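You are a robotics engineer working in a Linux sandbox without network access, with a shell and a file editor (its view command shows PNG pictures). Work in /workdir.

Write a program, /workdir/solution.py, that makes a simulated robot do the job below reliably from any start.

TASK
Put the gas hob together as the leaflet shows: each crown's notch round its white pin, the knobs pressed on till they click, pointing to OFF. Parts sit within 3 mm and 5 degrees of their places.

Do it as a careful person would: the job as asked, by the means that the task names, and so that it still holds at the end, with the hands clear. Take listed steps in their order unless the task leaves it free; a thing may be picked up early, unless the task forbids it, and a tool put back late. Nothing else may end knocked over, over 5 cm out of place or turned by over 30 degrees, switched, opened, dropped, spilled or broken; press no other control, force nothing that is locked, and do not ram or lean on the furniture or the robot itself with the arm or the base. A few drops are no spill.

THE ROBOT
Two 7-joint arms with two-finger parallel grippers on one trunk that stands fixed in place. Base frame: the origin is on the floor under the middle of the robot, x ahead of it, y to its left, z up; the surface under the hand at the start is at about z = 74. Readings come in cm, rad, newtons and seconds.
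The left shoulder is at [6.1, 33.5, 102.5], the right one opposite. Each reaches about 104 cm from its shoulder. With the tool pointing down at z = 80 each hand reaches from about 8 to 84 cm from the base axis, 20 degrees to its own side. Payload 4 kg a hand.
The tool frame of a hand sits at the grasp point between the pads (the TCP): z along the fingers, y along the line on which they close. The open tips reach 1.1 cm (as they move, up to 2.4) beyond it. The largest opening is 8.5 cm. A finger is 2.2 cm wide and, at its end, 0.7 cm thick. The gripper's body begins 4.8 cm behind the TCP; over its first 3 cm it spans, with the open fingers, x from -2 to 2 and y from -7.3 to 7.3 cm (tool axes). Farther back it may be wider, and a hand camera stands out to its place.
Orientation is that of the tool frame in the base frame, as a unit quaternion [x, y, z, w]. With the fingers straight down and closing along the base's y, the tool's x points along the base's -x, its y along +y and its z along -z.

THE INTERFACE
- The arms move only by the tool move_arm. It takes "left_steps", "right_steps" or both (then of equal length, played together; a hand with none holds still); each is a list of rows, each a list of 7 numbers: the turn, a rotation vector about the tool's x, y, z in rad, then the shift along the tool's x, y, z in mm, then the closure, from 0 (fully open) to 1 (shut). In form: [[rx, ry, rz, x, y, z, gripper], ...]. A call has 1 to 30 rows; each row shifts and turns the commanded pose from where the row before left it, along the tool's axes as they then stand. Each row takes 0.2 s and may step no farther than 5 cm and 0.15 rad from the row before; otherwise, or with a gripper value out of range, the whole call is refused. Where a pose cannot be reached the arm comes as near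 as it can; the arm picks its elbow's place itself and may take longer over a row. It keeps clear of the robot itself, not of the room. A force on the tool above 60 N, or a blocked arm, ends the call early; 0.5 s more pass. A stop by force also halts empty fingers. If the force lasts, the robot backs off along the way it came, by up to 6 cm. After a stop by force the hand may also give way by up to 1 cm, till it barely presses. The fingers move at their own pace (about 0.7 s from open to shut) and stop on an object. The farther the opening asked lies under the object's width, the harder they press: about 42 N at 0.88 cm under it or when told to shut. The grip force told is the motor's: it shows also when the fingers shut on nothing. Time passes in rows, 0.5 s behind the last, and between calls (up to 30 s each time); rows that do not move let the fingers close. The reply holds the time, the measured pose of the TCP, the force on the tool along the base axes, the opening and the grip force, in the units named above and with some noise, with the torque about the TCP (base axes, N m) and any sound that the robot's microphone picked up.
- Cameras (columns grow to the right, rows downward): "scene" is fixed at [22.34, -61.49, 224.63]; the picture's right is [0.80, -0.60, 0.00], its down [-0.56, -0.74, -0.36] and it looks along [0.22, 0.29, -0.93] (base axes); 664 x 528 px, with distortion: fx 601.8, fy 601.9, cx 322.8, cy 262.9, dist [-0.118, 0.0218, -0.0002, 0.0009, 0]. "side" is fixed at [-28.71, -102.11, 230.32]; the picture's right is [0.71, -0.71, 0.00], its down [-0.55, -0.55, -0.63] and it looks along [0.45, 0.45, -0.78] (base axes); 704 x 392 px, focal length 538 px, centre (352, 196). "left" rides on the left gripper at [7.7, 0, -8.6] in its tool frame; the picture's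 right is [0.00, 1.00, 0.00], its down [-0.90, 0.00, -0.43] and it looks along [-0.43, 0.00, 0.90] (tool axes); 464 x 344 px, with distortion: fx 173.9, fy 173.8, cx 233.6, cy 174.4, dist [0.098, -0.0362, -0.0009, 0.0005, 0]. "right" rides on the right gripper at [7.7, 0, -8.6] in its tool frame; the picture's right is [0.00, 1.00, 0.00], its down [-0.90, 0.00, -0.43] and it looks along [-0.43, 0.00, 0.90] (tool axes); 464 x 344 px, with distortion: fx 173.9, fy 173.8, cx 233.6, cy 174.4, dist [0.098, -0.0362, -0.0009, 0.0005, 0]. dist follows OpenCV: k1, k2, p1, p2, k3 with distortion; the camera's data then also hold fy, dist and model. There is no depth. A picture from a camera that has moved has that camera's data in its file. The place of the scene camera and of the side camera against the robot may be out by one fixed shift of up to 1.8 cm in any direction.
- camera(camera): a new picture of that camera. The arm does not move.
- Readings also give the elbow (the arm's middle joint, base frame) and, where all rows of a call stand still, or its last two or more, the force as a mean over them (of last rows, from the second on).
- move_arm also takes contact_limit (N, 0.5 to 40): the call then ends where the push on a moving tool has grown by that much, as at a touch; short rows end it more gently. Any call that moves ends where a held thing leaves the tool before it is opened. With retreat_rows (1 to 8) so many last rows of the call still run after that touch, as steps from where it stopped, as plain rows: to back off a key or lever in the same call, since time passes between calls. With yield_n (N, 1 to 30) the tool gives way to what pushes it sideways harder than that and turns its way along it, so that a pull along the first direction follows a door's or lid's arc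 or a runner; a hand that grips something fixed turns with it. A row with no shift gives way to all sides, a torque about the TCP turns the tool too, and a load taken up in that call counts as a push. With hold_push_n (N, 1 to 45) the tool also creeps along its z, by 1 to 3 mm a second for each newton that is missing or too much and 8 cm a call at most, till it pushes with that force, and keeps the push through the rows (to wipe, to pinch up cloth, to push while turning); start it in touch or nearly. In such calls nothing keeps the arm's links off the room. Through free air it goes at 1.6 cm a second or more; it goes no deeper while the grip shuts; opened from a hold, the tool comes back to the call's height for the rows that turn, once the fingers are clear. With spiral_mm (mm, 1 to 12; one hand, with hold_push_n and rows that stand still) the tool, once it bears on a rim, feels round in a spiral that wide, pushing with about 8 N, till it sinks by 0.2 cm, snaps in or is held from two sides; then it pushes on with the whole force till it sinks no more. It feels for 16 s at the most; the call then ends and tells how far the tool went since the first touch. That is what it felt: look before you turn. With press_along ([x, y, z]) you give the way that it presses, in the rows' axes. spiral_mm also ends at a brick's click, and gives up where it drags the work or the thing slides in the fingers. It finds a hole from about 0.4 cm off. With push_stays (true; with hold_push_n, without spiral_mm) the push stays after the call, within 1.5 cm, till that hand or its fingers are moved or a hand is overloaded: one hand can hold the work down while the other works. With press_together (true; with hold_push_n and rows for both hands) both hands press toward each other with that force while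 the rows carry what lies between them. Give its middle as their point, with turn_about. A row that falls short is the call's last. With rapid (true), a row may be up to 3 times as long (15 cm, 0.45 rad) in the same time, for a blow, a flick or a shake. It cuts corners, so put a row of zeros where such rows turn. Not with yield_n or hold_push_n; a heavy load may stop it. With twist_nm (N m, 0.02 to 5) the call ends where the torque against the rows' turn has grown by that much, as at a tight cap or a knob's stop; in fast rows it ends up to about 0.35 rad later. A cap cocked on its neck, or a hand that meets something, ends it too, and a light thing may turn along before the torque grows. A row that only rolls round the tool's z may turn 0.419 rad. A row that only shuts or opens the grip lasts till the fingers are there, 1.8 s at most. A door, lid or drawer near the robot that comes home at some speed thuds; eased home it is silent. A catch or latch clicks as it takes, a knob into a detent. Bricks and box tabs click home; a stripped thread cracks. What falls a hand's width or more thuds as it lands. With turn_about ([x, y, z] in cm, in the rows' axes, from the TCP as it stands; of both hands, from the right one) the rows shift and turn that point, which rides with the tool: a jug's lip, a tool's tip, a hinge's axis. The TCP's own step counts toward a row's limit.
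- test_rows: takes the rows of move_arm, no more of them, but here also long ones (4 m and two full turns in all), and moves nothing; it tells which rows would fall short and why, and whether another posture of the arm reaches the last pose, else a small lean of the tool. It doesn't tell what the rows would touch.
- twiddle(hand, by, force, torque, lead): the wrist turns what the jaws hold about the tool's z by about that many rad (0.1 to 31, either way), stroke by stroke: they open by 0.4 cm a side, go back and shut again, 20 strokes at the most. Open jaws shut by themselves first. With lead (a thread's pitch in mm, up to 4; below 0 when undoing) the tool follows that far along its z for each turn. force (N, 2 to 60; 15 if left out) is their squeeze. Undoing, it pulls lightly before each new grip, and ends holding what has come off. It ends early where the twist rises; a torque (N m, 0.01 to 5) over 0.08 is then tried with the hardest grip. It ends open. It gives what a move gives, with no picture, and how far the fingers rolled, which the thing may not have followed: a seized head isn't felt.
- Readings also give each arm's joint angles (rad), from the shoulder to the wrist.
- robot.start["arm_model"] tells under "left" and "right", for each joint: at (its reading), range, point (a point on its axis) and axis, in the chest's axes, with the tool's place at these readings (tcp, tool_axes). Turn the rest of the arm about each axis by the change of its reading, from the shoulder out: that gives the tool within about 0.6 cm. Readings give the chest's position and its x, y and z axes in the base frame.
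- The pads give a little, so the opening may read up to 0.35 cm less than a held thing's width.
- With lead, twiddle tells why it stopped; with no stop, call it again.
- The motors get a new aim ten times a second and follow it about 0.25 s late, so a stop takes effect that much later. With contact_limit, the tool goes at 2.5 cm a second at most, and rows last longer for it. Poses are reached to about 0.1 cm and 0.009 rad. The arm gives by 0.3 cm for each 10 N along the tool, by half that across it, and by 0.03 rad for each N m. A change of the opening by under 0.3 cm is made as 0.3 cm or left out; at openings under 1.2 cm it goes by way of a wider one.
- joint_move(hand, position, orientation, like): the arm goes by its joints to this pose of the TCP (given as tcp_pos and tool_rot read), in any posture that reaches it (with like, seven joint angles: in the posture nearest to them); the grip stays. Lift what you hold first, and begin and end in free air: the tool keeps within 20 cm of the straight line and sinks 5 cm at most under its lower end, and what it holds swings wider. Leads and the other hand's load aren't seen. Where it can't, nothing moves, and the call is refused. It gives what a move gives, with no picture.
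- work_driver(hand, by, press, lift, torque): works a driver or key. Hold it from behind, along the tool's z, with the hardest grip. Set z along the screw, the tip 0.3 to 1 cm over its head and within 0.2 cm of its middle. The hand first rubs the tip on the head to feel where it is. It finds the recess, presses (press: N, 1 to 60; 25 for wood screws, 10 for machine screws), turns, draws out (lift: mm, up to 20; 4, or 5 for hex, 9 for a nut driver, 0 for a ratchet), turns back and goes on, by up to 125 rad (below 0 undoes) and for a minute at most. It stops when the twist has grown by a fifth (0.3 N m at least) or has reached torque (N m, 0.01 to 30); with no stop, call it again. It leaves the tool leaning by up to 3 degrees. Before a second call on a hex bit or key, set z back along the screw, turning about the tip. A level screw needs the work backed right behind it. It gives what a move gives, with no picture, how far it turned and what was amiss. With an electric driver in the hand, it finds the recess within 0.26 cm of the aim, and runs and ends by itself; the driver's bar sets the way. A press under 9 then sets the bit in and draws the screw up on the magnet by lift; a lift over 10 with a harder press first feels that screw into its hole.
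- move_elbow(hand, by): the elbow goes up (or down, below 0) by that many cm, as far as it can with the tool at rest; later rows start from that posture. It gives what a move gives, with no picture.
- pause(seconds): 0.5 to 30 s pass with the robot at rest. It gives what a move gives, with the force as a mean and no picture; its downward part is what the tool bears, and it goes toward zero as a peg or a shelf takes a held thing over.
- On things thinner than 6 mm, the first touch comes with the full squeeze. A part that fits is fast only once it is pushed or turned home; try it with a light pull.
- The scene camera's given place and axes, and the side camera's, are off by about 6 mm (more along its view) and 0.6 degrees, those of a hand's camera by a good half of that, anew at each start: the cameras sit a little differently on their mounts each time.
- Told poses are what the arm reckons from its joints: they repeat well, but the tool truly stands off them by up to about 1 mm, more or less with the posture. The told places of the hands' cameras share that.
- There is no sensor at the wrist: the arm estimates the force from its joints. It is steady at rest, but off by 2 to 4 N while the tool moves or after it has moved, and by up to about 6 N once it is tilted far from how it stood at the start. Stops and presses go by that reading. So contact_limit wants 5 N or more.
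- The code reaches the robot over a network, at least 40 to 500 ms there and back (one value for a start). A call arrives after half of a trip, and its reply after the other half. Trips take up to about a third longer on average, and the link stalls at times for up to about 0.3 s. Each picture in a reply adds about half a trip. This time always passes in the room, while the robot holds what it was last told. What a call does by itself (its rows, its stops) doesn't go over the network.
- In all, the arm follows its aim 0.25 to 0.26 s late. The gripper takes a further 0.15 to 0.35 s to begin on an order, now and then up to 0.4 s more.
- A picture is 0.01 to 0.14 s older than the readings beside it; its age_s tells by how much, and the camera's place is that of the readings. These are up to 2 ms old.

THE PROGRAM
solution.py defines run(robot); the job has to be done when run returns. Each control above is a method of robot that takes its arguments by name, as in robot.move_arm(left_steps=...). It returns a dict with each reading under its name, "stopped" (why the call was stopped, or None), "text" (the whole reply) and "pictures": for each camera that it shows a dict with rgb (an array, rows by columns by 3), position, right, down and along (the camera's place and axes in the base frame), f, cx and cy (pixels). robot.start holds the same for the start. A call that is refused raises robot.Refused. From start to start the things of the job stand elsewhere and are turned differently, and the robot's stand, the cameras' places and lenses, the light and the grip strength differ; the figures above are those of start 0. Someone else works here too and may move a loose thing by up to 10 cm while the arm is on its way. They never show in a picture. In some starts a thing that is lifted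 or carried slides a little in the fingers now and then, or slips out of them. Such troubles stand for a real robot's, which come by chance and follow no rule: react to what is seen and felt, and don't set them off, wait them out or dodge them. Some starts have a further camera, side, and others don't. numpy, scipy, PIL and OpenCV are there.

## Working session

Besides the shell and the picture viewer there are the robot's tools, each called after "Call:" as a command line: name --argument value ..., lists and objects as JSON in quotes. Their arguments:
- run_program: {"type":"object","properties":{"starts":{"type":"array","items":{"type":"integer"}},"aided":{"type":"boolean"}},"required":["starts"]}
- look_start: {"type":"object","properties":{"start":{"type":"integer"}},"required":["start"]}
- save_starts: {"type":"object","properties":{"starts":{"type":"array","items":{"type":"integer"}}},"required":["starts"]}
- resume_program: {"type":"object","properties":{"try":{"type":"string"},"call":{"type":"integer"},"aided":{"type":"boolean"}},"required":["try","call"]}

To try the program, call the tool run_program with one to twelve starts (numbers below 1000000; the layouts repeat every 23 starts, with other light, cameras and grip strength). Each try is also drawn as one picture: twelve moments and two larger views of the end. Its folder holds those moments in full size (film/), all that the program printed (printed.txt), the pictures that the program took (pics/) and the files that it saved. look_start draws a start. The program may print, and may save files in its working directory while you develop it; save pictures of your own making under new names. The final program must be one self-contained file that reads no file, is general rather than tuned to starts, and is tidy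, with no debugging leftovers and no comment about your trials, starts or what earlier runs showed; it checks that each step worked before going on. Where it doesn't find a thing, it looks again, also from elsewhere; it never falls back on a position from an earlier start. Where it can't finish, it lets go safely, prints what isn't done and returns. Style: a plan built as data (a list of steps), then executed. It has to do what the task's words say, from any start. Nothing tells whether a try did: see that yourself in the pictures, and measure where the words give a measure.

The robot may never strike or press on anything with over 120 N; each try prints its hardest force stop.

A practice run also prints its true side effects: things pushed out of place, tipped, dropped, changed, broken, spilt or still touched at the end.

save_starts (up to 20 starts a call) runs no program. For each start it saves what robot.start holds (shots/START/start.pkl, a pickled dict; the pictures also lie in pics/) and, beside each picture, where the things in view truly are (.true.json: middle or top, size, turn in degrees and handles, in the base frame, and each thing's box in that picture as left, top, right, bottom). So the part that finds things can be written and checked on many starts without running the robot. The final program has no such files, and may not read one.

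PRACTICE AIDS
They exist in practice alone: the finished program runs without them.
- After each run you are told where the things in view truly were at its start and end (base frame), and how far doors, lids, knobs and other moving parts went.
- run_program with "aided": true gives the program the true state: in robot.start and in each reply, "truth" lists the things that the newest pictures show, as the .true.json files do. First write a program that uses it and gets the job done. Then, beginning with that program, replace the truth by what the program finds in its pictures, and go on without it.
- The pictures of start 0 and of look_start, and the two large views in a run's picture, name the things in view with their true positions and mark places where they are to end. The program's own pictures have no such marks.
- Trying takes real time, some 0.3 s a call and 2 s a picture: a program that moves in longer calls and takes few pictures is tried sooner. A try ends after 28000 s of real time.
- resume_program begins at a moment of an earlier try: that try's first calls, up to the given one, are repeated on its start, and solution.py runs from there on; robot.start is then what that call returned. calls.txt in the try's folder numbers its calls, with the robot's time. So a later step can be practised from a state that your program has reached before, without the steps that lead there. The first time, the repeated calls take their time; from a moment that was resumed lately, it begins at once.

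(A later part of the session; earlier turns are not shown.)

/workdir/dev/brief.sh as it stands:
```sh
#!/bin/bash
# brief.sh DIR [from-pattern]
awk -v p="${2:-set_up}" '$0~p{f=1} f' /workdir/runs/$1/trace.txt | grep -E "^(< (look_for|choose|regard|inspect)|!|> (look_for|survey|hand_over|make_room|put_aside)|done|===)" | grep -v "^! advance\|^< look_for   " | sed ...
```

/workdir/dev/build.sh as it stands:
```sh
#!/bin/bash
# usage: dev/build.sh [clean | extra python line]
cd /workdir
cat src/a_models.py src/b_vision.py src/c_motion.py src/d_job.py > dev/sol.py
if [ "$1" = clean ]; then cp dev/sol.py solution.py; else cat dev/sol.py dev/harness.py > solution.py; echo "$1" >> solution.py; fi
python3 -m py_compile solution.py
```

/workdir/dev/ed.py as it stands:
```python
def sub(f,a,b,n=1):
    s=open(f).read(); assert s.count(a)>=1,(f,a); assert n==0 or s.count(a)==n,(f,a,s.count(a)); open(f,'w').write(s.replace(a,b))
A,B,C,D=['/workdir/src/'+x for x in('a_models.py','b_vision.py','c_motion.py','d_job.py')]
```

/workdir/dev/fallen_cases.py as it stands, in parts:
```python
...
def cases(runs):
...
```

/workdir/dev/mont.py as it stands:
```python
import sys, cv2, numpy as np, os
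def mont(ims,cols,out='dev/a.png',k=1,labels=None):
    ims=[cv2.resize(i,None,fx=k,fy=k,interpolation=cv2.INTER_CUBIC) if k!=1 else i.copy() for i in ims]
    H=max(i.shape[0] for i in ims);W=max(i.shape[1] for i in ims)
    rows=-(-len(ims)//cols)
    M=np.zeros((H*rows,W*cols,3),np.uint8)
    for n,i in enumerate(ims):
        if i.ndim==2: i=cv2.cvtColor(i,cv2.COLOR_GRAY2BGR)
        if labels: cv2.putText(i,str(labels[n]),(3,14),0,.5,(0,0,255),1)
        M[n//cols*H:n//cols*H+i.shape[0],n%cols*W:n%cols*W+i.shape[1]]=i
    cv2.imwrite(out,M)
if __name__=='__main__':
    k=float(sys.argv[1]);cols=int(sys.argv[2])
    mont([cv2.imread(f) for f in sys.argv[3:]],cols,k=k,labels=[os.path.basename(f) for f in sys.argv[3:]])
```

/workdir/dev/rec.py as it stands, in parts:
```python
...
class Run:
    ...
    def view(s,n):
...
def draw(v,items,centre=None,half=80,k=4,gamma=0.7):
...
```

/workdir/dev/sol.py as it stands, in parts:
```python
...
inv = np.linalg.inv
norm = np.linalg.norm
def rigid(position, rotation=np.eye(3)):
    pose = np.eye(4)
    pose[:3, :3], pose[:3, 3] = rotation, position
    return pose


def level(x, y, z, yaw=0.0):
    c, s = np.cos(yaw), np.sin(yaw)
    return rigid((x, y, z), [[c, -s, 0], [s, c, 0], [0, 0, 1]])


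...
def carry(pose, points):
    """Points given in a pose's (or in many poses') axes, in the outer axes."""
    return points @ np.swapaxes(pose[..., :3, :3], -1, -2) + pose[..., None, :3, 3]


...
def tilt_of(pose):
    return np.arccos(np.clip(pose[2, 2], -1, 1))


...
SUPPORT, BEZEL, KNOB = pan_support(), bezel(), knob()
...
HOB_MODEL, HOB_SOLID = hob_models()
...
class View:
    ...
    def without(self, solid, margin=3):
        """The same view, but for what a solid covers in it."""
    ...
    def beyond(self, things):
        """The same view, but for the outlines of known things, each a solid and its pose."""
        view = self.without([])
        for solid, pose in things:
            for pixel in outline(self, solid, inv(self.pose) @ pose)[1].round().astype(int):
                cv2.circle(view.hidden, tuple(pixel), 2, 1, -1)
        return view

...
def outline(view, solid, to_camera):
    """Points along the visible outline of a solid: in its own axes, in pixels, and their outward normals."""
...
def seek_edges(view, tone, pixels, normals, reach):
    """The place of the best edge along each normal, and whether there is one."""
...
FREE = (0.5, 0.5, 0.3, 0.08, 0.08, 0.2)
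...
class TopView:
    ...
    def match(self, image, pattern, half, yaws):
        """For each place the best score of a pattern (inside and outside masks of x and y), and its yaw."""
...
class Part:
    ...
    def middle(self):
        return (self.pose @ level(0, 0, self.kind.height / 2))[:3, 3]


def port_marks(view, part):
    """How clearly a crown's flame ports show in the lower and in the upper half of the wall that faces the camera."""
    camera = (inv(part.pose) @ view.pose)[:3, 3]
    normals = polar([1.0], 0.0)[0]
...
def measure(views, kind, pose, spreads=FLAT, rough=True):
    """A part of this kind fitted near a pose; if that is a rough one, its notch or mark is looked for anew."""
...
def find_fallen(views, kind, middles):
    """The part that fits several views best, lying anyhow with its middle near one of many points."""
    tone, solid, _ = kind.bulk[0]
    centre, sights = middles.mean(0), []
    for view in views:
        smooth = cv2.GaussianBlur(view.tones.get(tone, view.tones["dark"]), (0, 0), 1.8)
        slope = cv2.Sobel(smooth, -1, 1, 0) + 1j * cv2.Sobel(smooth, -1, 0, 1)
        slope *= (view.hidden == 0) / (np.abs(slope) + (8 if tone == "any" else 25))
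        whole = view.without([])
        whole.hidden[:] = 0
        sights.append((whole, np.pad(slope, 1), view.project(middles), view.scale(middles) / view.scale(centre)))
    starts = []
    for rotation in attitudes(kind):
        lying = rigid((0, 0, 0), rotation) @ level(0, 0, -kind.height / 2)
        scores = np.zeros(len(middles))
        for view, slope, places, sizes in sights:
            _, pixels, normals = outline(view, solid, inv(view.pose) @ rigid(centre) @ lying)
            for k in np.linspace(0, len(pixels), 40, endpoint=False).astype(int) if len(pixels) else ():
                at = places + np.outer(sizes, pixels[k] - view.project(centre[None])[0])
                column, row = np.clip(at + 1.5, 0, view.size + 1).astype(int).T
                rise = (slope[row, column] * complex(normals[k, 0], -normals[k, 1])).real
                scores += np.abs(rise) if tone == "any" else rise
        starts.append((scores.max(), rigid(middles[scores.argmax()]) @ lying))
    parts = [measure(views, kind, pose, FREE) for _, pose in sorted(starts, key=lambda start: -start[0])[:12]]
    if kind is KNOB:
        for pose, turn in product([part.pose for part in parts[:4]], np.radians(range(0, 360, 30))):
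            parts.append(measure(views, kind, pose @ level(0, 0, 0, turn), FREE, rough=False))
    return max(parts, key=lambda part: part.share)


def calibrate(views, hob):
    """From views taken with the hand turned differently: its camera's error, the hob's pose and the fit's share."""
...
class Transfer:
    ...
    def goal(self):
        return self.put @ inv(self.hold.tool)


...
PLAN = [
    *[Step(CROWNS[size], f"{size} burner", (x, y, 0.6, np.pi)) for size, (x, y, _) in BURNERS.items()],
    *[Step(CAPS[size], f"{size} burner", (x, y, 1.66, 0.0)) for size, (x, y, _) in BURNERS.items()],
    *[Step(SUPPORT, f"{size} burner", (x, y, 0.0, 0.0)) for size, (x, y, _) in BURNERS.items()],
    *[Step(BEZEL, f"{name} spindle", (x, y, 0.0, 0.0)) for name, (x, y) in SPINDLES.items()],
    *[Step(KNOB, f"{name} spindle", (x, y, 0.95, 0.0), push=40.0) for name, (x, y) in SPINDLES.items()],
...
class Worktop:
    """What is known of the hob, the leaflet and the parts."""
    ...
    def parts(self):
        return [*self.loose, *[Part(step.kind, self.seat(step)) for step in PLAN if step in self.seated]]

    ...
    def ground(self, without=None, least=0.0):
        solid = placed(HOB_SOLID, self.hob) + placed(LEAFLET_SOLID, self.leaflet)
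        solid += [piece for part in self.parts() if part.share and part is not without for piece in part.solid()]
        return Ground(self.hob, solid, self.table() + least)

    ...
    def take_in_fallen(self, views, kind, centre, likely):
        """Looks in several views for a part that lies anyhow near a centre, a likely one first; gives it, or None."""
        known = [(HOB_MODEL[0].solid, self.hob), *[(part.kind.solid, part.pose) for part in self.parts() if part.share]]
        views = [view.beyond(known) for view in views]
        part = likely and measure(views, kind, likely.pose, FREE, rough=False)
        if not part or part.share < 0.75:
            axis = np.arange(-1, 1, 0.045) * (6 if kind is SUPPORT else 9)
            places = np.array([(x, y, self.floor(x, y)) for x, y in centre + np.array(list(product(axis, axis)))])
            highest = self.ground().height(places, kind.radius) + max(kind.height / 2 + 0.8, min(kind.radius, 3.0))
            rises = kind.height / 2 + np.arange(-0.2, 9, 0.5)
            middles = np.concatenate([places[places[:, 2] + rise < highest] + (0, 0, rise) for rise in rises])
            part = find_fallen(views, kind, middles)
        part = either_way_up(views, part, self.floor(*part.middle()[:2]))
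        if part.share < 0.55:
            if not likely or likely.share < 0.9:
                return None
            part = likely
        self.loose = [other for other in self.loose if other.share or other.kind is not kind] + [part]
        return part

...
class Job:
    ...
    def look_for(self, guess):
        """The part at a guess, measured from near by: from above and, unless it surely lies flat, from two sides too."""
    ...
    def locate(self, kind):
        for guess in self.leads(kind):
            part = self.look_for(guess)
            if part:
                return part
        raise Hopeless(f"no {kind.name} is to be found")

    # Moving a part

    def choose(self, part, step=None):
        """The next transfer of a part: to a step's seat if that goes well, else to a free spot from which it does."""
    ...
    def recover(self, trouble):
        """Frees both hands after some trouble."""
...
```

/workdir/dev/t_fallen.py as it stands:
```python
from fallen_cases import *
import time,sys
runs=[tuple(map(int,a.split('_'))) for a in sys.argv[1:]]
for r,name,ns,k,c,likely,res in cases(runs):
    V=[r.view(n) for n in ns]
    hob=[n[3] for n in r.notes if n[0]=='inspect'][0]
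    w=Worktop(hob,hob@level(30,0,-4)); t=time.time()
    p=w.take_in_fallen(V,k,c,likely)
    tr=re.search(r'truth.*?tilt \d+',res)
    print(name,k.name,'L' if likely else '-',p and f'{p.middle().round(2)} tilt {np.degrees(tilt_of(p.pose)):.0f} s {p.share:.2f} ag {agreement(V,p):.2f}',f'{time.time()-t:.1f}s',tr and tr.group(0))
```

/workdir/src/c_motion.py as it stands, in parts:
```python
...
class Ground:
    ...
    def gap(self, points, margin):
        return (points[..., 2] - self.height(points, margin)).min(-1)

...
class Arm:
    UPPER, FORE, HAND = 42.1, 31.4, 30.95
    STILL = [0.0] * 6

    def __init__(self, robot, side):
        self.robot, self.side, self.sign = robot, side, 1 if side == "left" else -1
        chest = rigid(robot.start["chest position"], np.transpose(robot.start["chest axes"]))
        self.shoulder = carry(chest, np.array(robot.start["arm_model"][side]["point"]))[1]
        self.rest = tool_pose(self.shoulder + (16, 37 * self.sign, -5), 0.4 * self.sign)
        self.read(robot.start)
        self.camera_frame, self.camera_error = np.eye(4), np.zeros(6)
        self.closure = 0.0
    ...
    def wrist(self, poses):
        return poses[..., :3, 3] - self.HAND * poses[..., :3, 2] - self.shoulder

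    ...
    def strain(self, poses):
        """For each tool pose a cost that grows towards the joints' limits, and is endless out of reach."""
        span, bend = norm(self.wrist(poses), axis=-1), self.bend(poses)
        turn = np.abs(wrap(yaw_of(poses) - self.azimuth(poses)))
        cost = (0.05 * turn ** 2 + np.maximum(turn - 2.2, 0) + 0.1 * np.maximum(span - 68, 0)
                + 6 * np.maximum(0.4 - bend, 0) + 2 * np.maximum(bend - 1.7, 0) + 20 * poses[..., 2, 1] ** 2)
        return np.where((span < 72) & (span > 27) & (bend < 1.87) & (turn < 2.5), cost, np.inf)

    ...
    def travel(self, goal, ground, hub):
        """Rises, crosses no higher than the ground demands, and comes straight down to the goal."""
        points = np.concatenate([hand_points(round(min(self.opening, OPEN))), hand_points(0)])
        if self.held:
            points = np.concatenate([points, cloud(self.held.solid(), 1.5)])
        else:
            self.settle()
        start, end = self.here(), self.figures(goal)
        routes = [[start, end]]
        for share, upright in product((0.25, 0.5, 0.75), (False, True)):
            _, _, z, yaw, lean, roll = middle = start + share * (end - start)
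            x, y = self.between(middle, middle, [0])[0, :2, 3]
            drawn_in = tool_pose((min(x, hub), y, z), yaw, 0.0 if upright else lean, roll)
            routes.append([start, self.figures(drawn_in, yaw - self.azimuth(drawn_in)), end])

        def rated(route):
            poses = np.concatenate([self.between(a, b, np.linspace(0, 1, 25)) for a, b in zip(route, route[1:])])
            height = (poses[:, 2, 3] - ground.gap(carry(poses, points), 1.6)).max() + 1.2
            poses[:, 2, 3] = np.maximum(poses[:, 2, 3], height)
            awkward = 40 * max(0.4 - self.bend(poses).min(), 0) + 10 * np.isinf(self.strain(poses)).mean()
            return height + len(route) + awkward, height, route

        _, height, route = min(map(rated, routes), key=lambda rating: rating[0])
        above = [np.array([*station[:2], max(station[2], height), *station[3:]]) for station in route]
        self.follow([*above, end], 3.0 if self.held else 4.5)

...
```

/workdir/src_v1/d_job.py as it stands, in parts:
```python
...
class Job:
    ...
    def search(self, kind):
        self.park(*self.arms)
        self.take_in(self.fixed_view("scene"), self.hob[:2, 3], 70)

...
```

```bash
cd /workdir && dev/brief.sh 019_start9 "dropped <bezel" | cut -c1-170 | awk 'NR<=75'
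```

```text
=== dropped <bezel [65.18 -2.58 84.15] yaw -44.9 tilt 0.1 s 1.00>
> look_for <bezel [65.18 -2.58 78.02] yaw 0.0 tilt 0.0 s 0.00>
> survey
> look_for <bezel [72.66 8.67 78.02] yaw -0.0 tilt 0.0 s 0.58>
> look_for <bezel [ 46.91 -31.66 74.02] yaw 0.1 tilt 0.0 s 1.00>
< look_for <bezel [ 46.91 -31.69 74.02] yaw -6.1 tilt 0.0 s 0.91> truth [46.9, -31.7, 74.4] yaw -61.0 tilt 0 ERR [0.01 0.01 0.07] dyaw 
< choose <right cost 0.10 final True w 4.06 lean -0 pick [ 46.9 -31.7 76.4] yaw 9 put [55. -8.6 80.4] yaw 30> 
regard held <bezel [55.03 -8.56 80.75] yaw 29.7 tilt 0.2 s 0.79>  truth [55.0, -8.6, 81.2] yaw -41.0 tilt 0 ERR [ 0.03 0.04 -0. ] dyaw 
< inspect True truth [55.0, -8.7, 78.4] yaw -41.0 tilt 0 ERR [0.03 0.09 0.07] dyaw 
done bezel on the left spindle t=792.5 calls=301
> look_for <bezel [ 57.26 -37.37 74.02] yaw -1.0 tilt 0.0 s 0.77>
< look_for <bezel [ 57.24 -37.31 74.02] yaw -4.9 tilt 0.0 s 0.88> truth [57.2, -37.3, 74.4] yaw -27.0 tilt 0 ERR [ 0.04 -0.01 0.07] dyaw 
< choose <right cost 0.10 final True w 4.06 lean 0 pick [ 57.2 -37.3 76.4] yaw -5 put [ 58.8 -13.8 80.4] yaw 30> 
regard held <bezel [ 58.76 -13.81 80.78] yaw 30.0 tilt 0.2 s 0.64>  truth [58.7, -13.8, 81.2] yaw 8.0 tilt 0 ERR [ 0.06 -0.01 0.03] dyaw 
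< inspect True truth [58.8, -13.8, 78.4] yaw 8.0 tilt 0 ERR [ 0.02 -0.01 0.07] dyaw 
done bezel on the middle spindle t=845.7 calls=321
> survey
> look_for <bezel [65.67 -2.17 78.02] yaw -0.1 tilt 0.0 s 0.88>
> look_for <bezel [64.03 -5.01 78.02] yaw 0.0 tilt 0.0 s 0.00>
> look_for <bezel [79.03 -5.03 78.02] yaw 0.0 tilt 0.0 s 0.00>
< look_for <bezel [81.08 1.52 76.84] yaw -26.6 tilt 72.4 s 0.58> truth [65.2, -2.5, 80.8] yaw -120.0 tilt 0 ERR [16.31 4. -3.83] dyaw cpu 5.1
! choose: the bezel can't be gripped where it lies
> make_room <bezel [81.08 1.52 76.84] yaw -26.6 tilt 72.4 s 0.58>
< choose <left cost 0.23 final False w 0.64 lean 10 pick [69.8 3.5 84.1] yaw -0 put [57.8 33. 80.1] yaw -0> 
regard held <pan support [61.02 32.94 76.14] yaw -180.0 tilt 0.2 s 0.97>  truth [61.0, 33.0, 78.5] yaw 0.0 tilt 0 ERR [ 0.02 -0.06 -0.06] dyaw 0.0 
> look_for <bezel [81.08 1.52 76.84] yaw -26.6 tilt 72.4 s 0.58>
< look_for <bezel [90.92 4.69 76.6 ] yaw 163.9 tilt 134.4 s 0.58> truth [67.2, -2.8, 78.8] yaw -61.0 tilt 168 ERR [23.4 7.5 -2.51] dyaw cpu 3.9
! choose: the bezel can't be gripped where it lies
> make_room <bezel [90.92 4.69 76.6 ] yaw 163.9 tilt 134.4 s 0.58>
! make_room: the bezel is out of the fingers' reach
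> look_for <bezel [90.92 4.69 76.6 ] yaw 163.9 tilt 134.4 s 0.58>
> survey
> look_for <bezel [67.46 -2.83 78.02] yaw -0.0 tilt 0.0 s 0.71>
< look_for <bezel [67.27 -2.85 79.33] yaw -179.4 tilt 168.7 s 0.86> truth [67.2, -2.8, 78.8] yaw -61.0 tilt 168 ERR [-0.01 -0.02 0.09] dyaw cpu 5.0
< choose <left cost 1.69 final False w 4.06 lean 10 pick [67.3 -2.7 81.1] yaw -44 put [67.3 -2.7 81.1] yaw -44> 
> hand_over left
> put_aside right
regard held <bezel [ 49.05 -26.92 75.93] yaw -15.5 tilt 0.3 s 0.57>  truth [49.0, -27.0, 76.3] yaw 0.0 tilt 0 ERR [0.05 0.08 0.08] dyaw 
> look_for <pan support [61.17 33.03 74.02] yaw -0.1 tilt 0.0 s 1.00>
< look_for <pan support [61.14 33.04 73.89] yaw -0.1 tilt 0.1 s 0.99> truth [61.1, 33.0, 76.3] yaw 0.0 tilt 0 ERR [ 0.04 0.03 -0.11] dyaw -0.1 
< choose <left cost 0.23 final True w 0.64 lean 10 pick [57.9 33. 79.9] yaw -0 put [69.8 3.5 84.1] yaw -0> 
regard held <pan support [73.1 3.43 79.19] yaw -179.9 tilt 0.4 s 0.87>  truth [73.1, 3.5, 81.6] yaw 0.0 tilt 0 ERR [-0. -0.06 -0.11] dyaw 0.1 
< inspect True truth [73.0, 3.5, 80.3] yaw 0.0 tilt 0 ERR [ 0.04 -0.02 0.02] dyaw -0.1 
done pan support on the medium burner t=1198.9 calls=430
> look_for <bezel [ 49.03 -27.01 74.16] yaw -15.0 tilt 0.1 s 1.00>
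< look_for <bezel [ 49.05 -27.03 74.02] yaw -2.0 tilt 0.0 s 0.95> truth [49.0, -27.0, 74.4] yaw 2.0 tilt 0 ERR [ 0.05 -0.03 0.07] dyaw 
< choose <right cost 0.14 final True w 4.06 lean -0 pick [ 49. -27. 76.4] yaw 43 put [ 55. -19. 80.4] yaw 15> 
regard held <bezel [ 55.19 -18.97 81.08] yaw 14.8 tilt 0.5 s 0.76>  truth [55.0, -19.1, 81.3] yaw -26.0 tilt 0 ERR [0.19 0.13 0.23] dyaw 
< inspect True truth [54.9, -19.1, 78.4] yaw -22.0 tilt 0 ERR [0.12 0.09 0.07] dyaw 
done bezel on the right spindle t=1251.8 calls=451
> look_for <knob [ 61.71 -43.77 74.02] yaw -174.3 tilt 0.0 s 1.00>
< look_for <knob [ 61.72 -43.75 74.02] yaw -175.0 tilt 0.0 s 1.00> truth [61.7, -43.8, 75.4] yaw 95.0 tilt 0 ERR [0.02 0.05 0.07] dyaw 0.0 
< choose <right cost 0.14 final False w 1.2 lean 0 pick [ 61.7 -43.8 78.1] yaw 5 put [ 52. -14. 82.1] yaw 90> cpu 2.4
regard held <knob [ 52.12 -13.93 79.93] yaw -90.3 tilt 0.2 s 0.91>  truth [52.1, -14.0, 81.4] yaw 180.0 tilt 0 ERR [ 0.02 0.07 -0.02] dyaw -0.3 
> look_for <knob [ 52.09 -14.08 78.05] yaw -89.9 tilt 0.2 s 1.00>
< look_for <knob [ 52.11 -14.1 78.02] yaw -90.2 tilt 0.0 s 0.99> truth [52.1, -14.1, 79.4] yaw -180.0 tilt 0 ERR [0.01 0. 0.07] dyaw -0.2 
< choose <left cost 0.11 final True w 1.2 lean -0 pick [ 52.1 -14.1 82.1] yaw -90 put [55. -8.6 83. ] yaw -0> 
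=== dropped <knob [57.24 2.54 84.48] yaw -0.4 tilt 0.4 s 1.00>
> look_for <knob [57.24 2.54 78.02] yaw 0.0 tilt 0.0 s 0.00>
> survey
> look_for <knob [64.05 9.99 78.02] yaw 0.0 tilt 0.0 s 0.00>
> look_for <knob [64.03 -5.01 78.02] yaw 0.0 tilt 0.0 s 0.00>
> look_for <knob [49.05 10. 78.02] yaw 0.0 tilt 0.0 s 0.00>
> look_for <knob [49.03 -5. 78.02] yaw 0.0 tilt 0.0 s 0.00>
> look_for <knob [79.05 9.97 78.02] yaw 0.0 tilt 0.0 s 0.00>
> look_for <knob [79.03 -5.03 78.02] yaw 0.0 tilt 0.0 s 0.00>
> look_for <knob [ 52.53 -52.73 74.02] yaw 51.5 tilt 0.0 s 1.00>
< look_for <knob [ 52.56 -52.73 74.02] yaw 51.6 tilt 0.0 s 0.98> truth [52.5, -52.8, 75.4] yaw -37.0 tilt 0 ERR [0.06 0.07 0.07] dyaw -1.4 
< choose <right cost 0.19 final True w 1.2 lean -0 pick [ 52.6 -52.7 78.1] yaw 52 put [55. -8.6 83. ] yaw -0> 
regard held <knob [ 55.01 -13.68 80.78] yaw -0.1 tilt 0.3 s 0.78>  truth [55.0, -13.7, 82.2] yaw -90.0 tilt 0 ERR [0.02 0.02 0.03] dyaw -0.1 
< inspect True truth [55.0, -8.6, 80.4] yaw -90.0 tilt 0 ERR [ 0.03 -0.01 0.02] dyaw -0.1 
done knob on the left spindle t=1544.3 calls=558
> look_for <knob [ 46.49 -52.78 74.02] yaw 81.2 tilt 0.0 s 0.97>
< look_for <knob [ 46.48 -52.79 74.02] yaw 79.3 tilt 0.0 s 0.99> truth [46.4, -52.8, 75.4] yaw -10.0 tilt 0 ERR [0.08 0.01 0.07] dyaw -0.7 
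< choose <right cost 0.35 final True w 1.2 lean 0 pick [ 46.5 -52.8 78.1] yaw 79 put [ 58.8 -13.8 83. ] yaw -0> 
```

```bash
cd /workdir && grep -B5 "can't go that way" runs/019_start9/trace.txt | grep -v "^> recover\|^! advance" | head -24 | cut -c1-260; awk '/dropped <knob/{f=1} f' runs/019_start9/trace.txt | head -24 | sed -E 's/ q \[[^]]*\]//' | cut -c1-220
```

```text
< take_in []  cpu 0.2
  #650 move_arm left n=5  t 1832.2 [46.39, -15.42, 96.58] F [-2.2, 1.0, 0.0] op 8.51 0.1 q [0.43, 0.83, -0.92, 1.2, -2.44, -1.17, 2.9] 
  #651 move_arm left n=9  t 1835.0 [35.47, -3.04, 110.43] F [-1.7, 0.6, 0.6] op 8.51 0.1 q [-0.02, 0.57, -1.52, 1.46, -2.48, -1.4, 2.74] 
  #652 joint_move left n=0 {'hand': 'left', 'position': [22.396522, 69.618726, 97.48], 'orientation': [0.9800665778412416, 0.19866933079506122, 0.0, 0.0], 'like': [-1.1626472230398073, 0.3, 0.0, 1.8, 0.0, 1.0, 0.0]} t 1844.9 [22.35, 69.61, 97.42] F [-0.2, 0.7,
  #653 move_arm left n=25  t 1850.9 [37.6, 34.37, 91.04] F [-3.2, 1.2, 0.6] op 8.51 0.0 q [-1.52, 0.17, -1.36, 2.53, -0.21, 0.11, 0.61] left hand out of reach, approached as far as the arm can: row 13 (row 13: joint 4 at its end (1 is at the shoulder); short b
! look_for: the left hand can't go that way
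--
< take_in []  cpu 0.2
  #722 move_arm left n=5  t 2075.8 [46.37, -15.34, 96.77] F [-2.1, 0.4, -0.9] op 8.51 0.0 q [0.43, 0.82, -0.92, 1.2, -2.45, -1.16, 2.9] 
  #723 move_arm left n=9  t 2078.6 [35.46, -3.11, 110.54] F [-2.3, -0.3, -0.3] op 8.51 0.0 q [-0.03, 0.57, -1.52, 1.46, -2.48, -1.4, 2.75] 
  #724 joint_move left n=0 {'hand': 'left', 'position': [22.396522, 69.618726, 97.48], 'orientation': [0.9800665778412416, 0.19866933079506122, 0.0, 0.0], 'like': [-1.1626472230398073, 0.3, 0.0, 1.8, 0.0, 1.0, 0.0]} t 2089.3 [22.4, 69.63, 97.51] F [-1.3, -1.1,
  #725 move_arm left n=25  t 2092.6 [37.31, 35.17, 90.98] F [-2.3, 0.8, 0.5] op 8.51 0.1 q [-1.47, 0.11, -1.23, 2.53, -0.7, 0.17, 1.12] left hand out of reach, approached as far as the arm can: row 12 (row 12: joint 4 at its end (1 is at the shoulder); short b
! look_for: the left hand can't go that way
--
< take_in []  cpu 0.2
  #795 move_arm left n=5  t 2313.9 [46.46, -15.42, 96.74] F [-2.8, 0.2, -1.7] op 8.51 0.0 q [0.43, 0.82, -0.92, 1.19, -2.44, -1.17, 2.89] 
  #796 move_arm left n=9  t 2316.6 [35.61, -2.98, 110.54] F [-1.4, 0.5, -0.8] op 8.51 0.0 q [-0.03, 0.57, -1.52, 1.46, -2.47, -1.4, 2.74] 
  #797 joint_move left n=0 {'hand': 'left', 'position': [22.396522, 69.618726, 97.48], 'orientation': [0.9800665778412416, 0.19866933079506122, 0.0, 0.0], 'like': [-1.1626472230398073, 0.3, 0.0, 1.8, 0.0, 1.0, 0.0]} t 2327.9 [22.41, 69.65, 97.51] F [-0.8, 0.8,
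  #798 move_arm left n=25  t 2332.0 [37.3, 35.13, 90.95] F [-2.9, 1.8, 0.0] op 8.51 0.0 q [-1.52, 0.14, -1.31, 2.52, -0.44, 0.14, 0.85] left hand out of reach, approached as far as the arm can: row 12 (row 12: joint 4 at its end (1 is at the shoulder); short b
! look_for: the left hand can't go that way
--
< take_in []  cpu 0.2
  #869 move_arm left n=5  t 2555.7 [46.42, -15.51, 96.69] F [-0.9, -0.7, -0.1] op 8.51 0.0 q [0.43, 0.82, -0.92, 1.2, -2.45, -1.16, 2.89] 
  #870 move_arm left n=9  t 2558.5 [35.6, -3.01, 110.48] F [-2.3, -0.1, 0.5] op 8.51 0.1 q [-0.03, 0.57, -1.52, 1.47, -2.47, -1.4, 2.74] 
=== dropped <knob [57.24  2.54 84.48] yaw -0.4 tilt 0.4 s 1.00>
! advance: the knob has slipped out of the fingers
> recover the knob has slipped out of the fingers
> let_go left
  #474 move_arm left n=1  t 1310.8 [57.28, 2.5, 88.59] F [-2.6, -0.5, 0.9] op 4.07 0.1 
  #475 move_arm left n=2  t 1312.1 [57.29, 2.5, 89.66] F [-1.7, 1.2, 0.3] op 4.07 0.0 
< let_go   cpu 0.0
< recover   cpu 0.0
> advance knob on the left spindle
> look_for <knob [57.24  2.54 78.02] yaw 0.0 tilt 0.0 s 0.00>
  #476 move_arm left n=8  t 1314.7 [52.68, 5.24, 90.67] F [-2.1, 0.3, 0.1] op 8.51 0.0 
  #477 camera left pic 134
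> take_in view [57.238  2.543] 16
< take_in []  cpu 0.2
  #478 move_arm left n=7  t 1318.0 [60.03, -0.27, 88.54] F [-3.0, 1.4, 0.9] op 8.51 0.1 
  #479 camera left pic 135
  #480 move_arm left n=16  t 1322.8 [59.99, 5.37, 88.7] F [-1.2, 0.5, 0.2] op 8.51 0.1 
  #481 camera left pic 136
> take_in_fallen [view, view, view] knob [57.238  2.543] None
< take_in_fallen   cpu 3.2
< look_for   cpu 3.6
> survey
  #482 move_arm left n=20  t 1331.6 [22.28, 69.54, 97.64] F [-1.1, -0.1, 0.9] op 8.51 0.0 
  #483 camera scene pic 137
```

```bash
cd /workdir && grep -h "^< take_in_fallen <" runs/01[3-9]_*/trace.txt | python3 -c "
import sys,re,numpy as np
for l in sys.stdin:
    m=re.match(r'< take_in_fallen <(.*?) \[.*?tilt (\S+) s (\S+)>.*ERR \[(.*?)\]',l)
    if m and float(m.group(3))<0.72: print(m.group(1),m.group(2),m.group(3),np.round(np.linalg.norm(list(map(float,m.group(4).split()))),1))
"; grep -h "^< take_in_fallen <" runs/01[3-9]_*/trace.txt | wc -l
cat > dev/t_x.py <<'EOF'
from fallen_cases import *
from mont import mont
ims=[]
for r,name,ns,k,c,likely,res in cases([(19,9)]):
    if k is KNOB and ns[0]==477 or k is BEZEL and abs(c[0]-65.2)<0.6 and abs(c[1]+2.4)<0.5:
        print(name,ns)
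        ims+=[draw(r.view(n),[],np.array([*c,81.5]),half=55,k=3,gamma=0.7) for n in ns]
mont(ims,3)
EOF
python3 dev/t_x.py
```

```text
bezel 0.0 0.50 0.2
bezel 5.6 0.65 0.1
bezel 7.5 0.68 0.1
bezel 7.8 0.70 0.1
bezel 7.3 0.68 0.1
bezel 8.5 0.68 0.2
bezel 7.2 0.69 0.1
bezel 7.8 0.69 0.1
bezel 9.1 0.68 0.2
bezel 8.4 0.68 0.1
bezel 7.8 0.69 0.1
bezel 5.8 0.68 0.1
bezel 4.1 0.66 0.1
bezel 83.9 0.66 11.7
bezel 4.4 0.62 7.7
bezel 84.0 0.69 11.8
bezel 4.9 0.60 7.6
bezel 4.4 0.57 7.7
bezel 83.5 0.65 11.8
bezel 70.1 0.69 10.1
large crown 0.0 0.69 45.6
bezel 4.7 0.68 6.9
bezel 7.2 0.67 0.1
bezel 7.0 0.69 0.1
bezel 6.2 0.66 0.1
bezel 7.6 0.69 0.1
bezel 0.0 0.54 0.1
bezel 180.0 0.71 0.1
large cap 0.6 0.68 0.1
pan support 0.0 0.59 0.0
bezel 0.0 0.69 0.1
bezel 0.0 0.69 0.1
bezel 0.0 0.70 0.1
bezel 0.0 0.63 0.0
bezel 180.0 0.61 0.1
knob 1.5 0.63 0.1
bezel 0.0 0.62 5.9
bezel 72.4 0.58 17.2
bezel 134.4 0.58 24.7
240
19_9_268 [268, 270, 273]
19_9_325 [325, 327, 330]
19_9_477 [477, 479, 481]
```

View /workdir/dev/a.png

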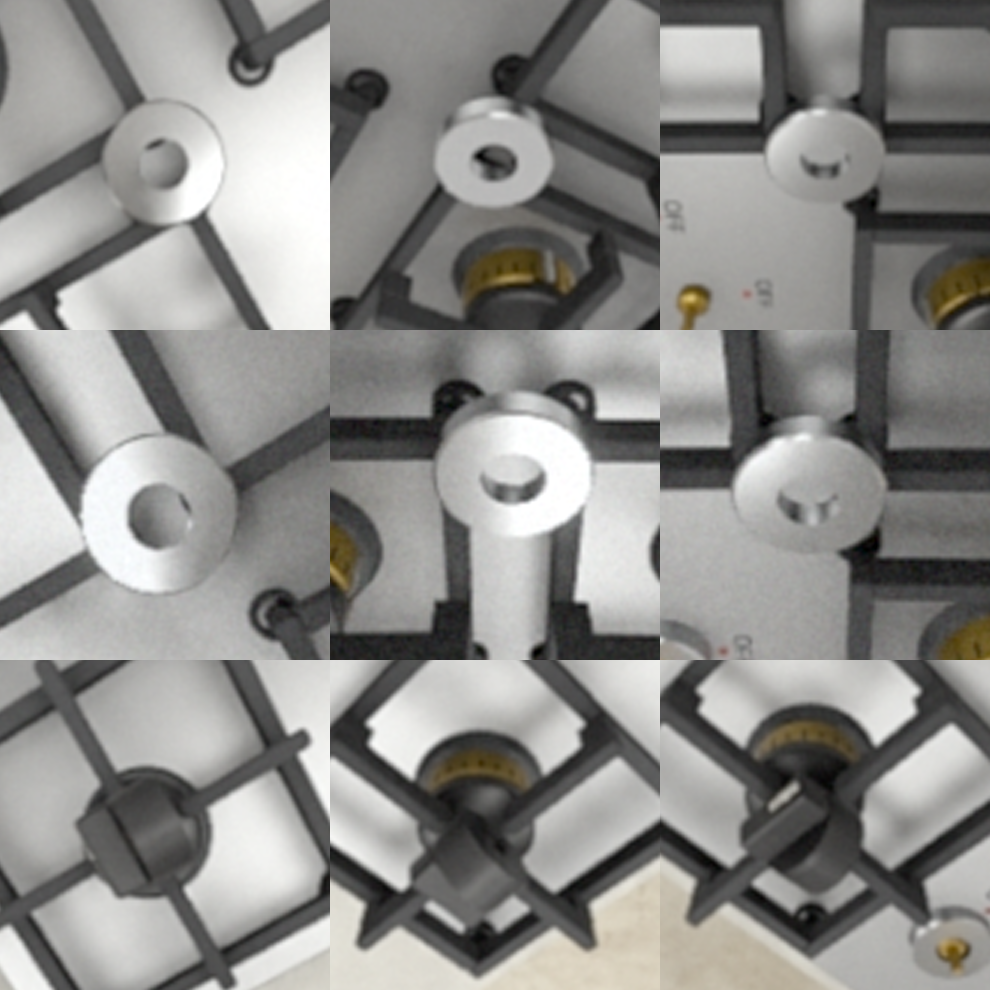

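```bash
cd /workdir && cat > dev/t_x.py <<'EOF'
from fallen_cases import *
import sol
for r,name,ns,k,c,likely,res in cases([(19,9)]):
    if name in('19_9_268','19_9_325','19_9_477'):
        V=[r.view(n) for n in ns]
        hob=[n[3] for n in r.notes if n[0]=='inspect'][0]
        w=Worktop(hob,hob@level(30,0,-4)); w.seated=set(PLAN[:9])
        known=[(HOB_MODEL[0].solid,w.hob),*[(p.kind.solid,p.pose) for p in w.parts() if p.share]]
        VB=[v.beyond(known) for v in V]
        if k is BEZEL:
            for VV in (V,VB):
                p=measure(VV,k,level(65.2,-2.5,80.4),FREE);print(name,'true',p.middle(),p.share,[measure([v],k,p.pose,FREE).share for v in VV])
        old=sol.find_fallen
        def ff(views,kind,middles):
            p=old(views,kind,middles);print('  fallen',p.middle(),np.degrees(tilt_of(p.pose)),p.share,len(middles));return p
        sol.find_fallen=ff
        p=w.take_in_fallen(V,k,c,likely); print('  ->',p and p.middle())
        sol.find_fallen=old
EOF
python3 dev/t_x.py
```

```text
19_9_268 true [65.243 -2.569 80.83 ] 0.8448844884488449 [np.float64(0.9), np.float64(0.8877551020408163), np.float64(0.8571428571428571)]
19_9_268 true [65.247 -2.58  80.873] 0.764367816091954 [np.float64(0.875), np.float64(0.9607843137254902), np.float64(0.7333333333333333)]
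  fallen [60.247 -0.105 79.366] 56.38324577396239 0.5539568345323741 20653
  -> None
19_9_325 true [65.216 -2.512 80.865] 0.8706697459584296 [np.float64(0.9683544303797469), np.float64(0.9444444444444444), np.float64(0.8840579710144928)]
19_9_325 true [65.21  -2.508 80.872] 0.8612099644128114 [np.float64(0.96875), np.float64(0.9438202247191011), np.float64(0.8369565217391305)]
  fallen [65.128  2.396 78.813] 120.34665178137996 0.4232081911262799 20875
  -> None
  fallen [56.693 -1.019 79.008] 58.097820965099146 0.20606060606060606 16530
  -> None
```

```bash
cd /workdir && python3 dev/t_fallen.py 15_2 15_22 15_8 14_19 19_9 19_6 19_7 18_3 2>&1 | grep "bezel" | cut -c1-130 > /tmp/before.txt; python3 - <<'EOF'
import sys; sys.path.insert(0,'dev')
from ed import *
sub(B,'''    centre, sights = middles.mean(0), []
''','''    centre, sights = middles.mean(0), []
    order = 2 if tone == "any" else 1  # a doubled angle is the same whichever side of an edge is brighter
''')
sub(B,'''        slope *= (view.hidden == 0) / (np.abs(slope) + (8 if tone == "any" else 25))
''','''        slope = (slope * (view.hidden == 0) / (np.abs(slope) + (6 if tone == "any" else 25))) ** order
''')
sub(B,'''                rise = (slope[row, column] * complex(normals[k, 0], -normals[k, 1])).real
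                scores += np.abs(rise) if tone == "any" else rise
''','''                scores += (slope[row, column] * complex(normals[k, 0], -normals[k, 1]) ** order).real
''')
EOF
dev/build.sh; python3 dev/t_x.py;  python3 dev/t_fallen.py 15_2 15_22 15_8 14_19 19_9 19_6 19_7 18_3 2>&1 | grep "bezel" | cut -c1-130 > /tmp/after.txt; diff <(sed -E 's/ [0-9.]+s / /' /tmp/before.txt) <(sed -E 's/ [0-9.]+s / /' /tmp/after.txt) | grep "^[<>]" | cut -c1-125
```

```text
19_9_268 true [65.243 -2.569 80.83 ] 0.8448844884488449 [np.float64(0.9), np.float64(0.8877551020408163), np.float64(0.8571428571428571)]
19_9_268 true [65.247 -2.58  80.873] 0.764367816091954 [np.float64(0.875), np.float64(0.9607843137254902), np.float64(0.7333333333333333)]
  fallen [60.794 -0.632 78.541] 55.561849610110336 0.4811715481171548 20653
  -> None
19_9_325 true [65.216 -2.512 80.865] 0.8706697459584296 [np.float64(0.9683544303797469), np.float64(0.9444444444444444), np.float64(0.8840579710144928)]
19_9_325 true [65.21  -2.508 80.872] 0.8612099644128114 [np.float64(0.96875), np.float64(0.9438202247191011), np.float64(0.8369565217391305)]
  fallen [64.7    4.898 79.411] 116.04208421532874 0.5294117647058824 20875
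  -> [64.655  5.001 79.803]
  fallen [56.693 -1.019 79.008] 58.097820965099146 0.20606060606060606 16530
  -> None
Still running in the background as job /tmp/bash_jobs.1000/57ea5a57dd4f (pid 6453).
```

```bash
cd /workdir && kill -- -$(cat /tmp/bash_jobs.1000/57ea5a57dd4f/pid); cat > dev/t_y.py <<'EOF'
from fallen_cases import *
import sol,os
from mont import mont
r=Run(19,9)
hob=[n[3] for n in r.notes if n[0]=='inspect'][0]
w=Worktop(hob,hob@level(30,0,-4)); w.seated=set(PLAN[:9])
known=[(HOB_MODEL[0].solid,w.hob),*[(p.kind.solid,p.pose) for p in w.parts() if p.share]]
data=[]
for ns,c in(([268,270,273],(65.18,-2.58)),([325,327,330],(65.67,-2.17))):
    V=[r.view(n).beyond(known) for n in ns]
    def ff(views,kind,middles):
        data.append((views,middles)); return Part(kind,level(0,0,0),0)
    sol.find_fallen=ff
    try: w.take_in_fallen([r.view(n) for n in ns],BEZEL,np.array(c),None)
    except Exception as e: print(e)
pickle.dump(data,open('/tmp/ff.pkl','wb'))
for views,middles in data:
    d=norm(middles-(65.23,-2.55,80.85),axis=1); print(d.min(),middles[d.argmin()],middles.mean(0))
mont([np.where(v.hidden[...,None]>0,(0,0,255),v.raw[...,::-1]).astype(np.uint8) for views,_ in data for v in views],3)
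EOF
python3 dev/t_y.py
```

```text
0.20294090138273901 [65.09  -2.67  80.765] [65.654 -1.721 80.816]
0.15308497461881038 [65.175 -2.665 80.765] [66.163 -1.381 80.826]
```

View /workdir/dev/a.png

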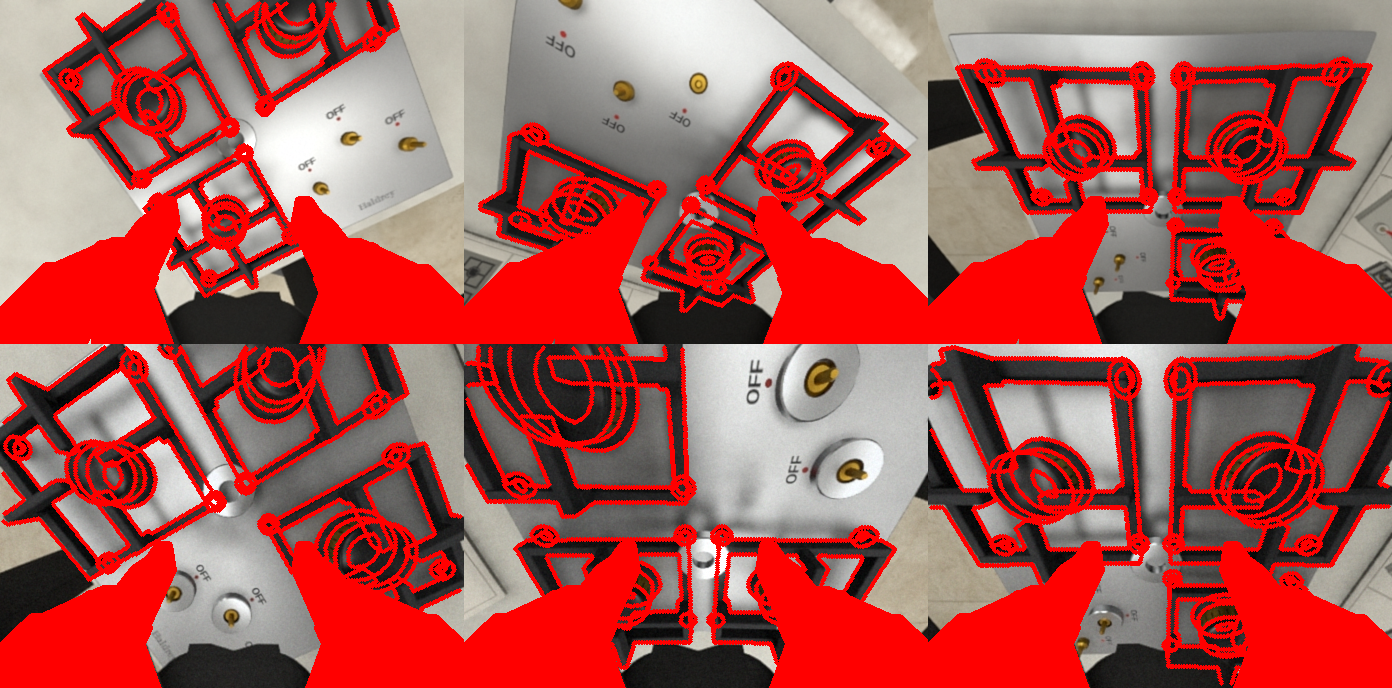

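```bash
cd /workdir && python3 - <<'EOF'
import sys; sys.path.insert(0,'dev')
from ed import *
sub(B,'''        """The same view, but for the outlines of known things, each a solid and its pose."""
        view = self.without([])
        for solid, pose in things:
            for pixel in outline(self, solid, inv(self.pose) @ pose)[1].round().astype(int):
''','''        """The same view, but for what it shows of the outlines of known things, each a solid and its pose."""
        view = self.without([])
        for solid, pose in things:
            edges, found = seek_edges(self, "any", *outline(self, solid, inv(self.pose) @ pose)[1:], 2)
            for pixel in edges[found].round().astype(int):
''')
EOF
dev/build.sh; timeout 200 python3 dev/t_x.py; python3 dev/t_y.py
```

```text
19_9_268 true [65.243 -2.569 80.83 ] 0.8448844884488449 [np.float64(0.9), np.float64(0.8877551020408163), np.float64(0.8571428571428571)]
19_9_268 true [65.244 -2.583 80.856] 0.7393939393939394 [np.float64(0.9032258064516129), np.float64(0.825087239981905), np.float64(0.7833333333333333)]
  fallen [65.205 -2.563 80.852] 4.262280257029362 0.7028571428571428 20653
  -> [65.251 -2.578 80.862]
19_9_325 true [65.216 -2.512 80.865] 0.8706697459584296 [np.float64(0.9683544303797469), np.float64(0.9444444444444444), np.float64(0.8840579710144928)]
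19_9_325 true [65.21  -2.508 80.871] 0.8352941176470589 [np.float64(0.9545454545454546), np.float64(0.9240506329113924), np.float64(0.8604651162790697)]
  fallen [64.901  4.971 79.756] 109.14752939626587 0.5833333333333334 20875
  -> [64.823  5.097 80.13 ]
  fallen [57.801  8.511 79.783] 91.68151182000813 0.23376623376623376 16530
  -> None
0.20294090138273901 [65.09  -2.67  80.765] [65.654 -1.721 80.816]
0.15308497461881038 [65.175 -2.665 80.765] [66.163 -1.381 80.826]
```

View /workdir/dev/a.png

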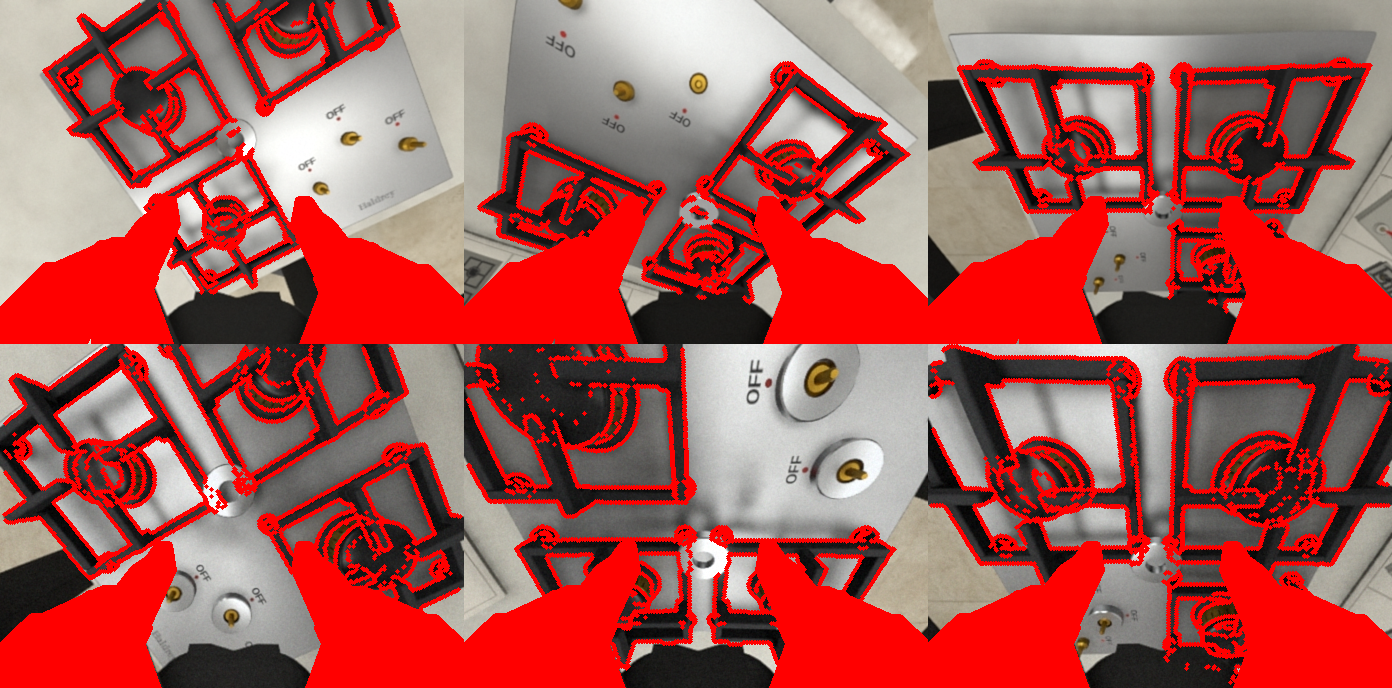

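```bash
cd /workdir && python3 - <<'EOF'
import sys; sys.path.insert(0,'dev')
from ed import *
sub(B,'''        starts.append((scores.max(), rigid(middles[scores.argmax()]) @ lying))
''','''        starts.append((scores.max() * (3 + abs(rotation[2, 2])), rigid(middles[scores.argmax()]) @ lying))
''')
sub(B,'''    return max(parts, key=lambda part: part.share)


def calibrate''','''    return max(parts, key=Part.credit)


def calibrate''')
sub(B,'''        return (self.pose @ level(0, 0, self.kind.height / 2))[:3, 3]
''','''        return (self.pose @ level(0, 0, self.kind.height / 2))[:3, 3]

    def credit(self):
        """Its share, less something if it stands on edge: that is rare, and chance edges fit it more easily."""
        return self.share - 0.1 * (1 - abs(self.pose[2, 2]))
''')
sub(D,'''        if part.share < 0.55:
            if not likely''','''        if part.credit() < 0.55:
            if not likely''')
EOF
dev/build.sh; timeout 200 python3 dev/t_x.py | grep -v true
cat > dev/t_fall2.py <<'EOF'
"""Replays each recorded three-view search that found something; reports where the new result differs."""
from fallen_cases import *
import sys,time
n=bad=0
for r,name,ns,k,c,likely,res in cases([tuple(map(int,a.split('_'))) for a in sys.argv[1:]]):
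    m=re.match(r'< take_in_fallen <.*?\[(.*?)\] yaw \S+ tilt (\S+) s (\S+)>',res)
    if not m or likely and float(m.group(2))<4: continue
    V=[r.view(i) for i in ns]
    hob=[x[3] for x in r.notes if x[0]=='inspect'][0]
    w=Worktop(hob,hob@level(30,0,-4))
    before=r.trace[:r.trace.index(f'#{ns[0]} camera')]
    w.seated={s for s in PLAN if f'done {s} t' in before}
    p=w.take_in_fallen(V,k,c,likely); n+=1
    old=np.array(list(map(float,m.group(1).split())))
    if p is None or norm(p.pose[:3,3]-old)>0.3 or abs(np.degrees(tilt_of(p.pose))-float(m.group(2)))>6:
        print(name,k.name,'old',m.groups(),'new',p and (p.pose[:3,3].round(2),round(np.degrees(tilt_of(p.pose))),round(p.share,2)),re.search(r'truth.*?tilt \d+',res).group(0),flush=True)
print('cases',n)
EOF
(timeout 550 python3 dev/t_fall2.py 19_6 19_7 18_3 18_13 15_8 17_5 > /tmp/a.txt 2>&1 &) ; timeout 480 python3 dev/t_fall2.py 15_10 15_22 15_2 14_21 > /tmp/b.txt 2>&1; cat /tmp/a.txt /tmp/b.txt | cut -c1-200
```

```text
  fallen [65.241 -2.605 80.825] 6.860177460487063 0.7160493827160493 20653
  -> [65.248 -2.587 80.841]
  fallen [65.166 -2.477 80.429] 164.2353800613963 0.6162790697674418 20875
  -> [65.208 -2.51  80.858]
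  fallen [57.875 -1.607 80.624] 132.4159472894969 0.17486583724411583 16530
  -> None
15_2_350 bezel old (' 53.   -13.04  78.87', '180.0', '0.71') new (array([ 52.98, -13.05,  77.97]), 0, np.float64(0.69)) truth [53.0, -13.1, 78.4] yaw -9.0 tilt 0
15_2_433 bezel old (' 53.03 -13.18  78.87', '180.0', '0.79') new (array([ 52.97, -13.24,  77.98]), 5, np.float64(0.81)) truth [53.0, -13.2, 78.4] yaw -132.0 tilt 0
15_2_488 bezel old (' 52.94 -13.06  78.87', '180.0', '0.72') new (array([ 52.9 , -13.12,  77.98]), 5, np.float64(0.7)) truth [52.9, -13.1, 78.4] yaw -127.0 tilt 0
15_2_544 bezel old (' 52.96 -13.05  78.87', '180.0', '0.77') new (array([ 52.93, -13.08,  77.97]), 0, np.float64(0.74)) truth [52.9, -13.1, 78.4] yaw -113.0 tilt 0
cases 26
```

```bash
cd /workdir && python3 - <<'EOF'
import sys; sys.path.insert(0,'dev')
from ed import *
sub(C,'''            height = (poses[:, 2, 3] - ground.gap(carry(poses, points), 1.6)).max() + 1.2
''','''            wrists = self.wrist(poses)
            cramped = np.sqrt(np.maximum(self.NEAR ** 2 - norm(wrists[:, :2], axis=1) ** 2, 0)) - wrists[:, 2]
            height = (poses[:, 2, 3] + np.maximum(1.2 - ground.gap(carry(poses, points), 1.6), cramped)).max()
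''')
sub(C,'''    UPPER, FORE, HAND = 42.1, 31.4, 30.95
''','''    UPPER, FORE, HAND = 42.1, 31.4, 30.95
    NEAR, FAR = 27.0, 72.0  # the wrist's range from the shoulder
''')
sub(C,'(span < 72) & (span > 27) &','(span < self.FAR) & (span > self.NEAR) &')
sub(C,'"""Rises, crosses no higher than the ground demands, and comes straight down to the goal."""','"""Rises, crosses no higher than the ground and the elbow demand, and comes straight down to the goal."""')
sub(D,'''            part = self.look_for(guess)
            if part:
                return part
''','''            try:
                part = self.look_for(guess)
            except Trouble as trouble:
                self.recover(trouble)
            else:
                if part:
                    return part
''')
EOF
sleep 60; cat /tmp/a.txt | cut -c1-200; grep -n "cramped" src/c_motion.py
```

```text
cases 16
248:            cramped = np.sqrt(np.maximum(self.NEAR ** 2 - norm(wrists[:, :2], axis=1) ** 2, 0)) - wrists[:, 2]
249:            height = (poses[:, 2, 3] + np.maximum(1.2 - ground.gap(carry(poses, points), 1.6), cramped)).max()
```

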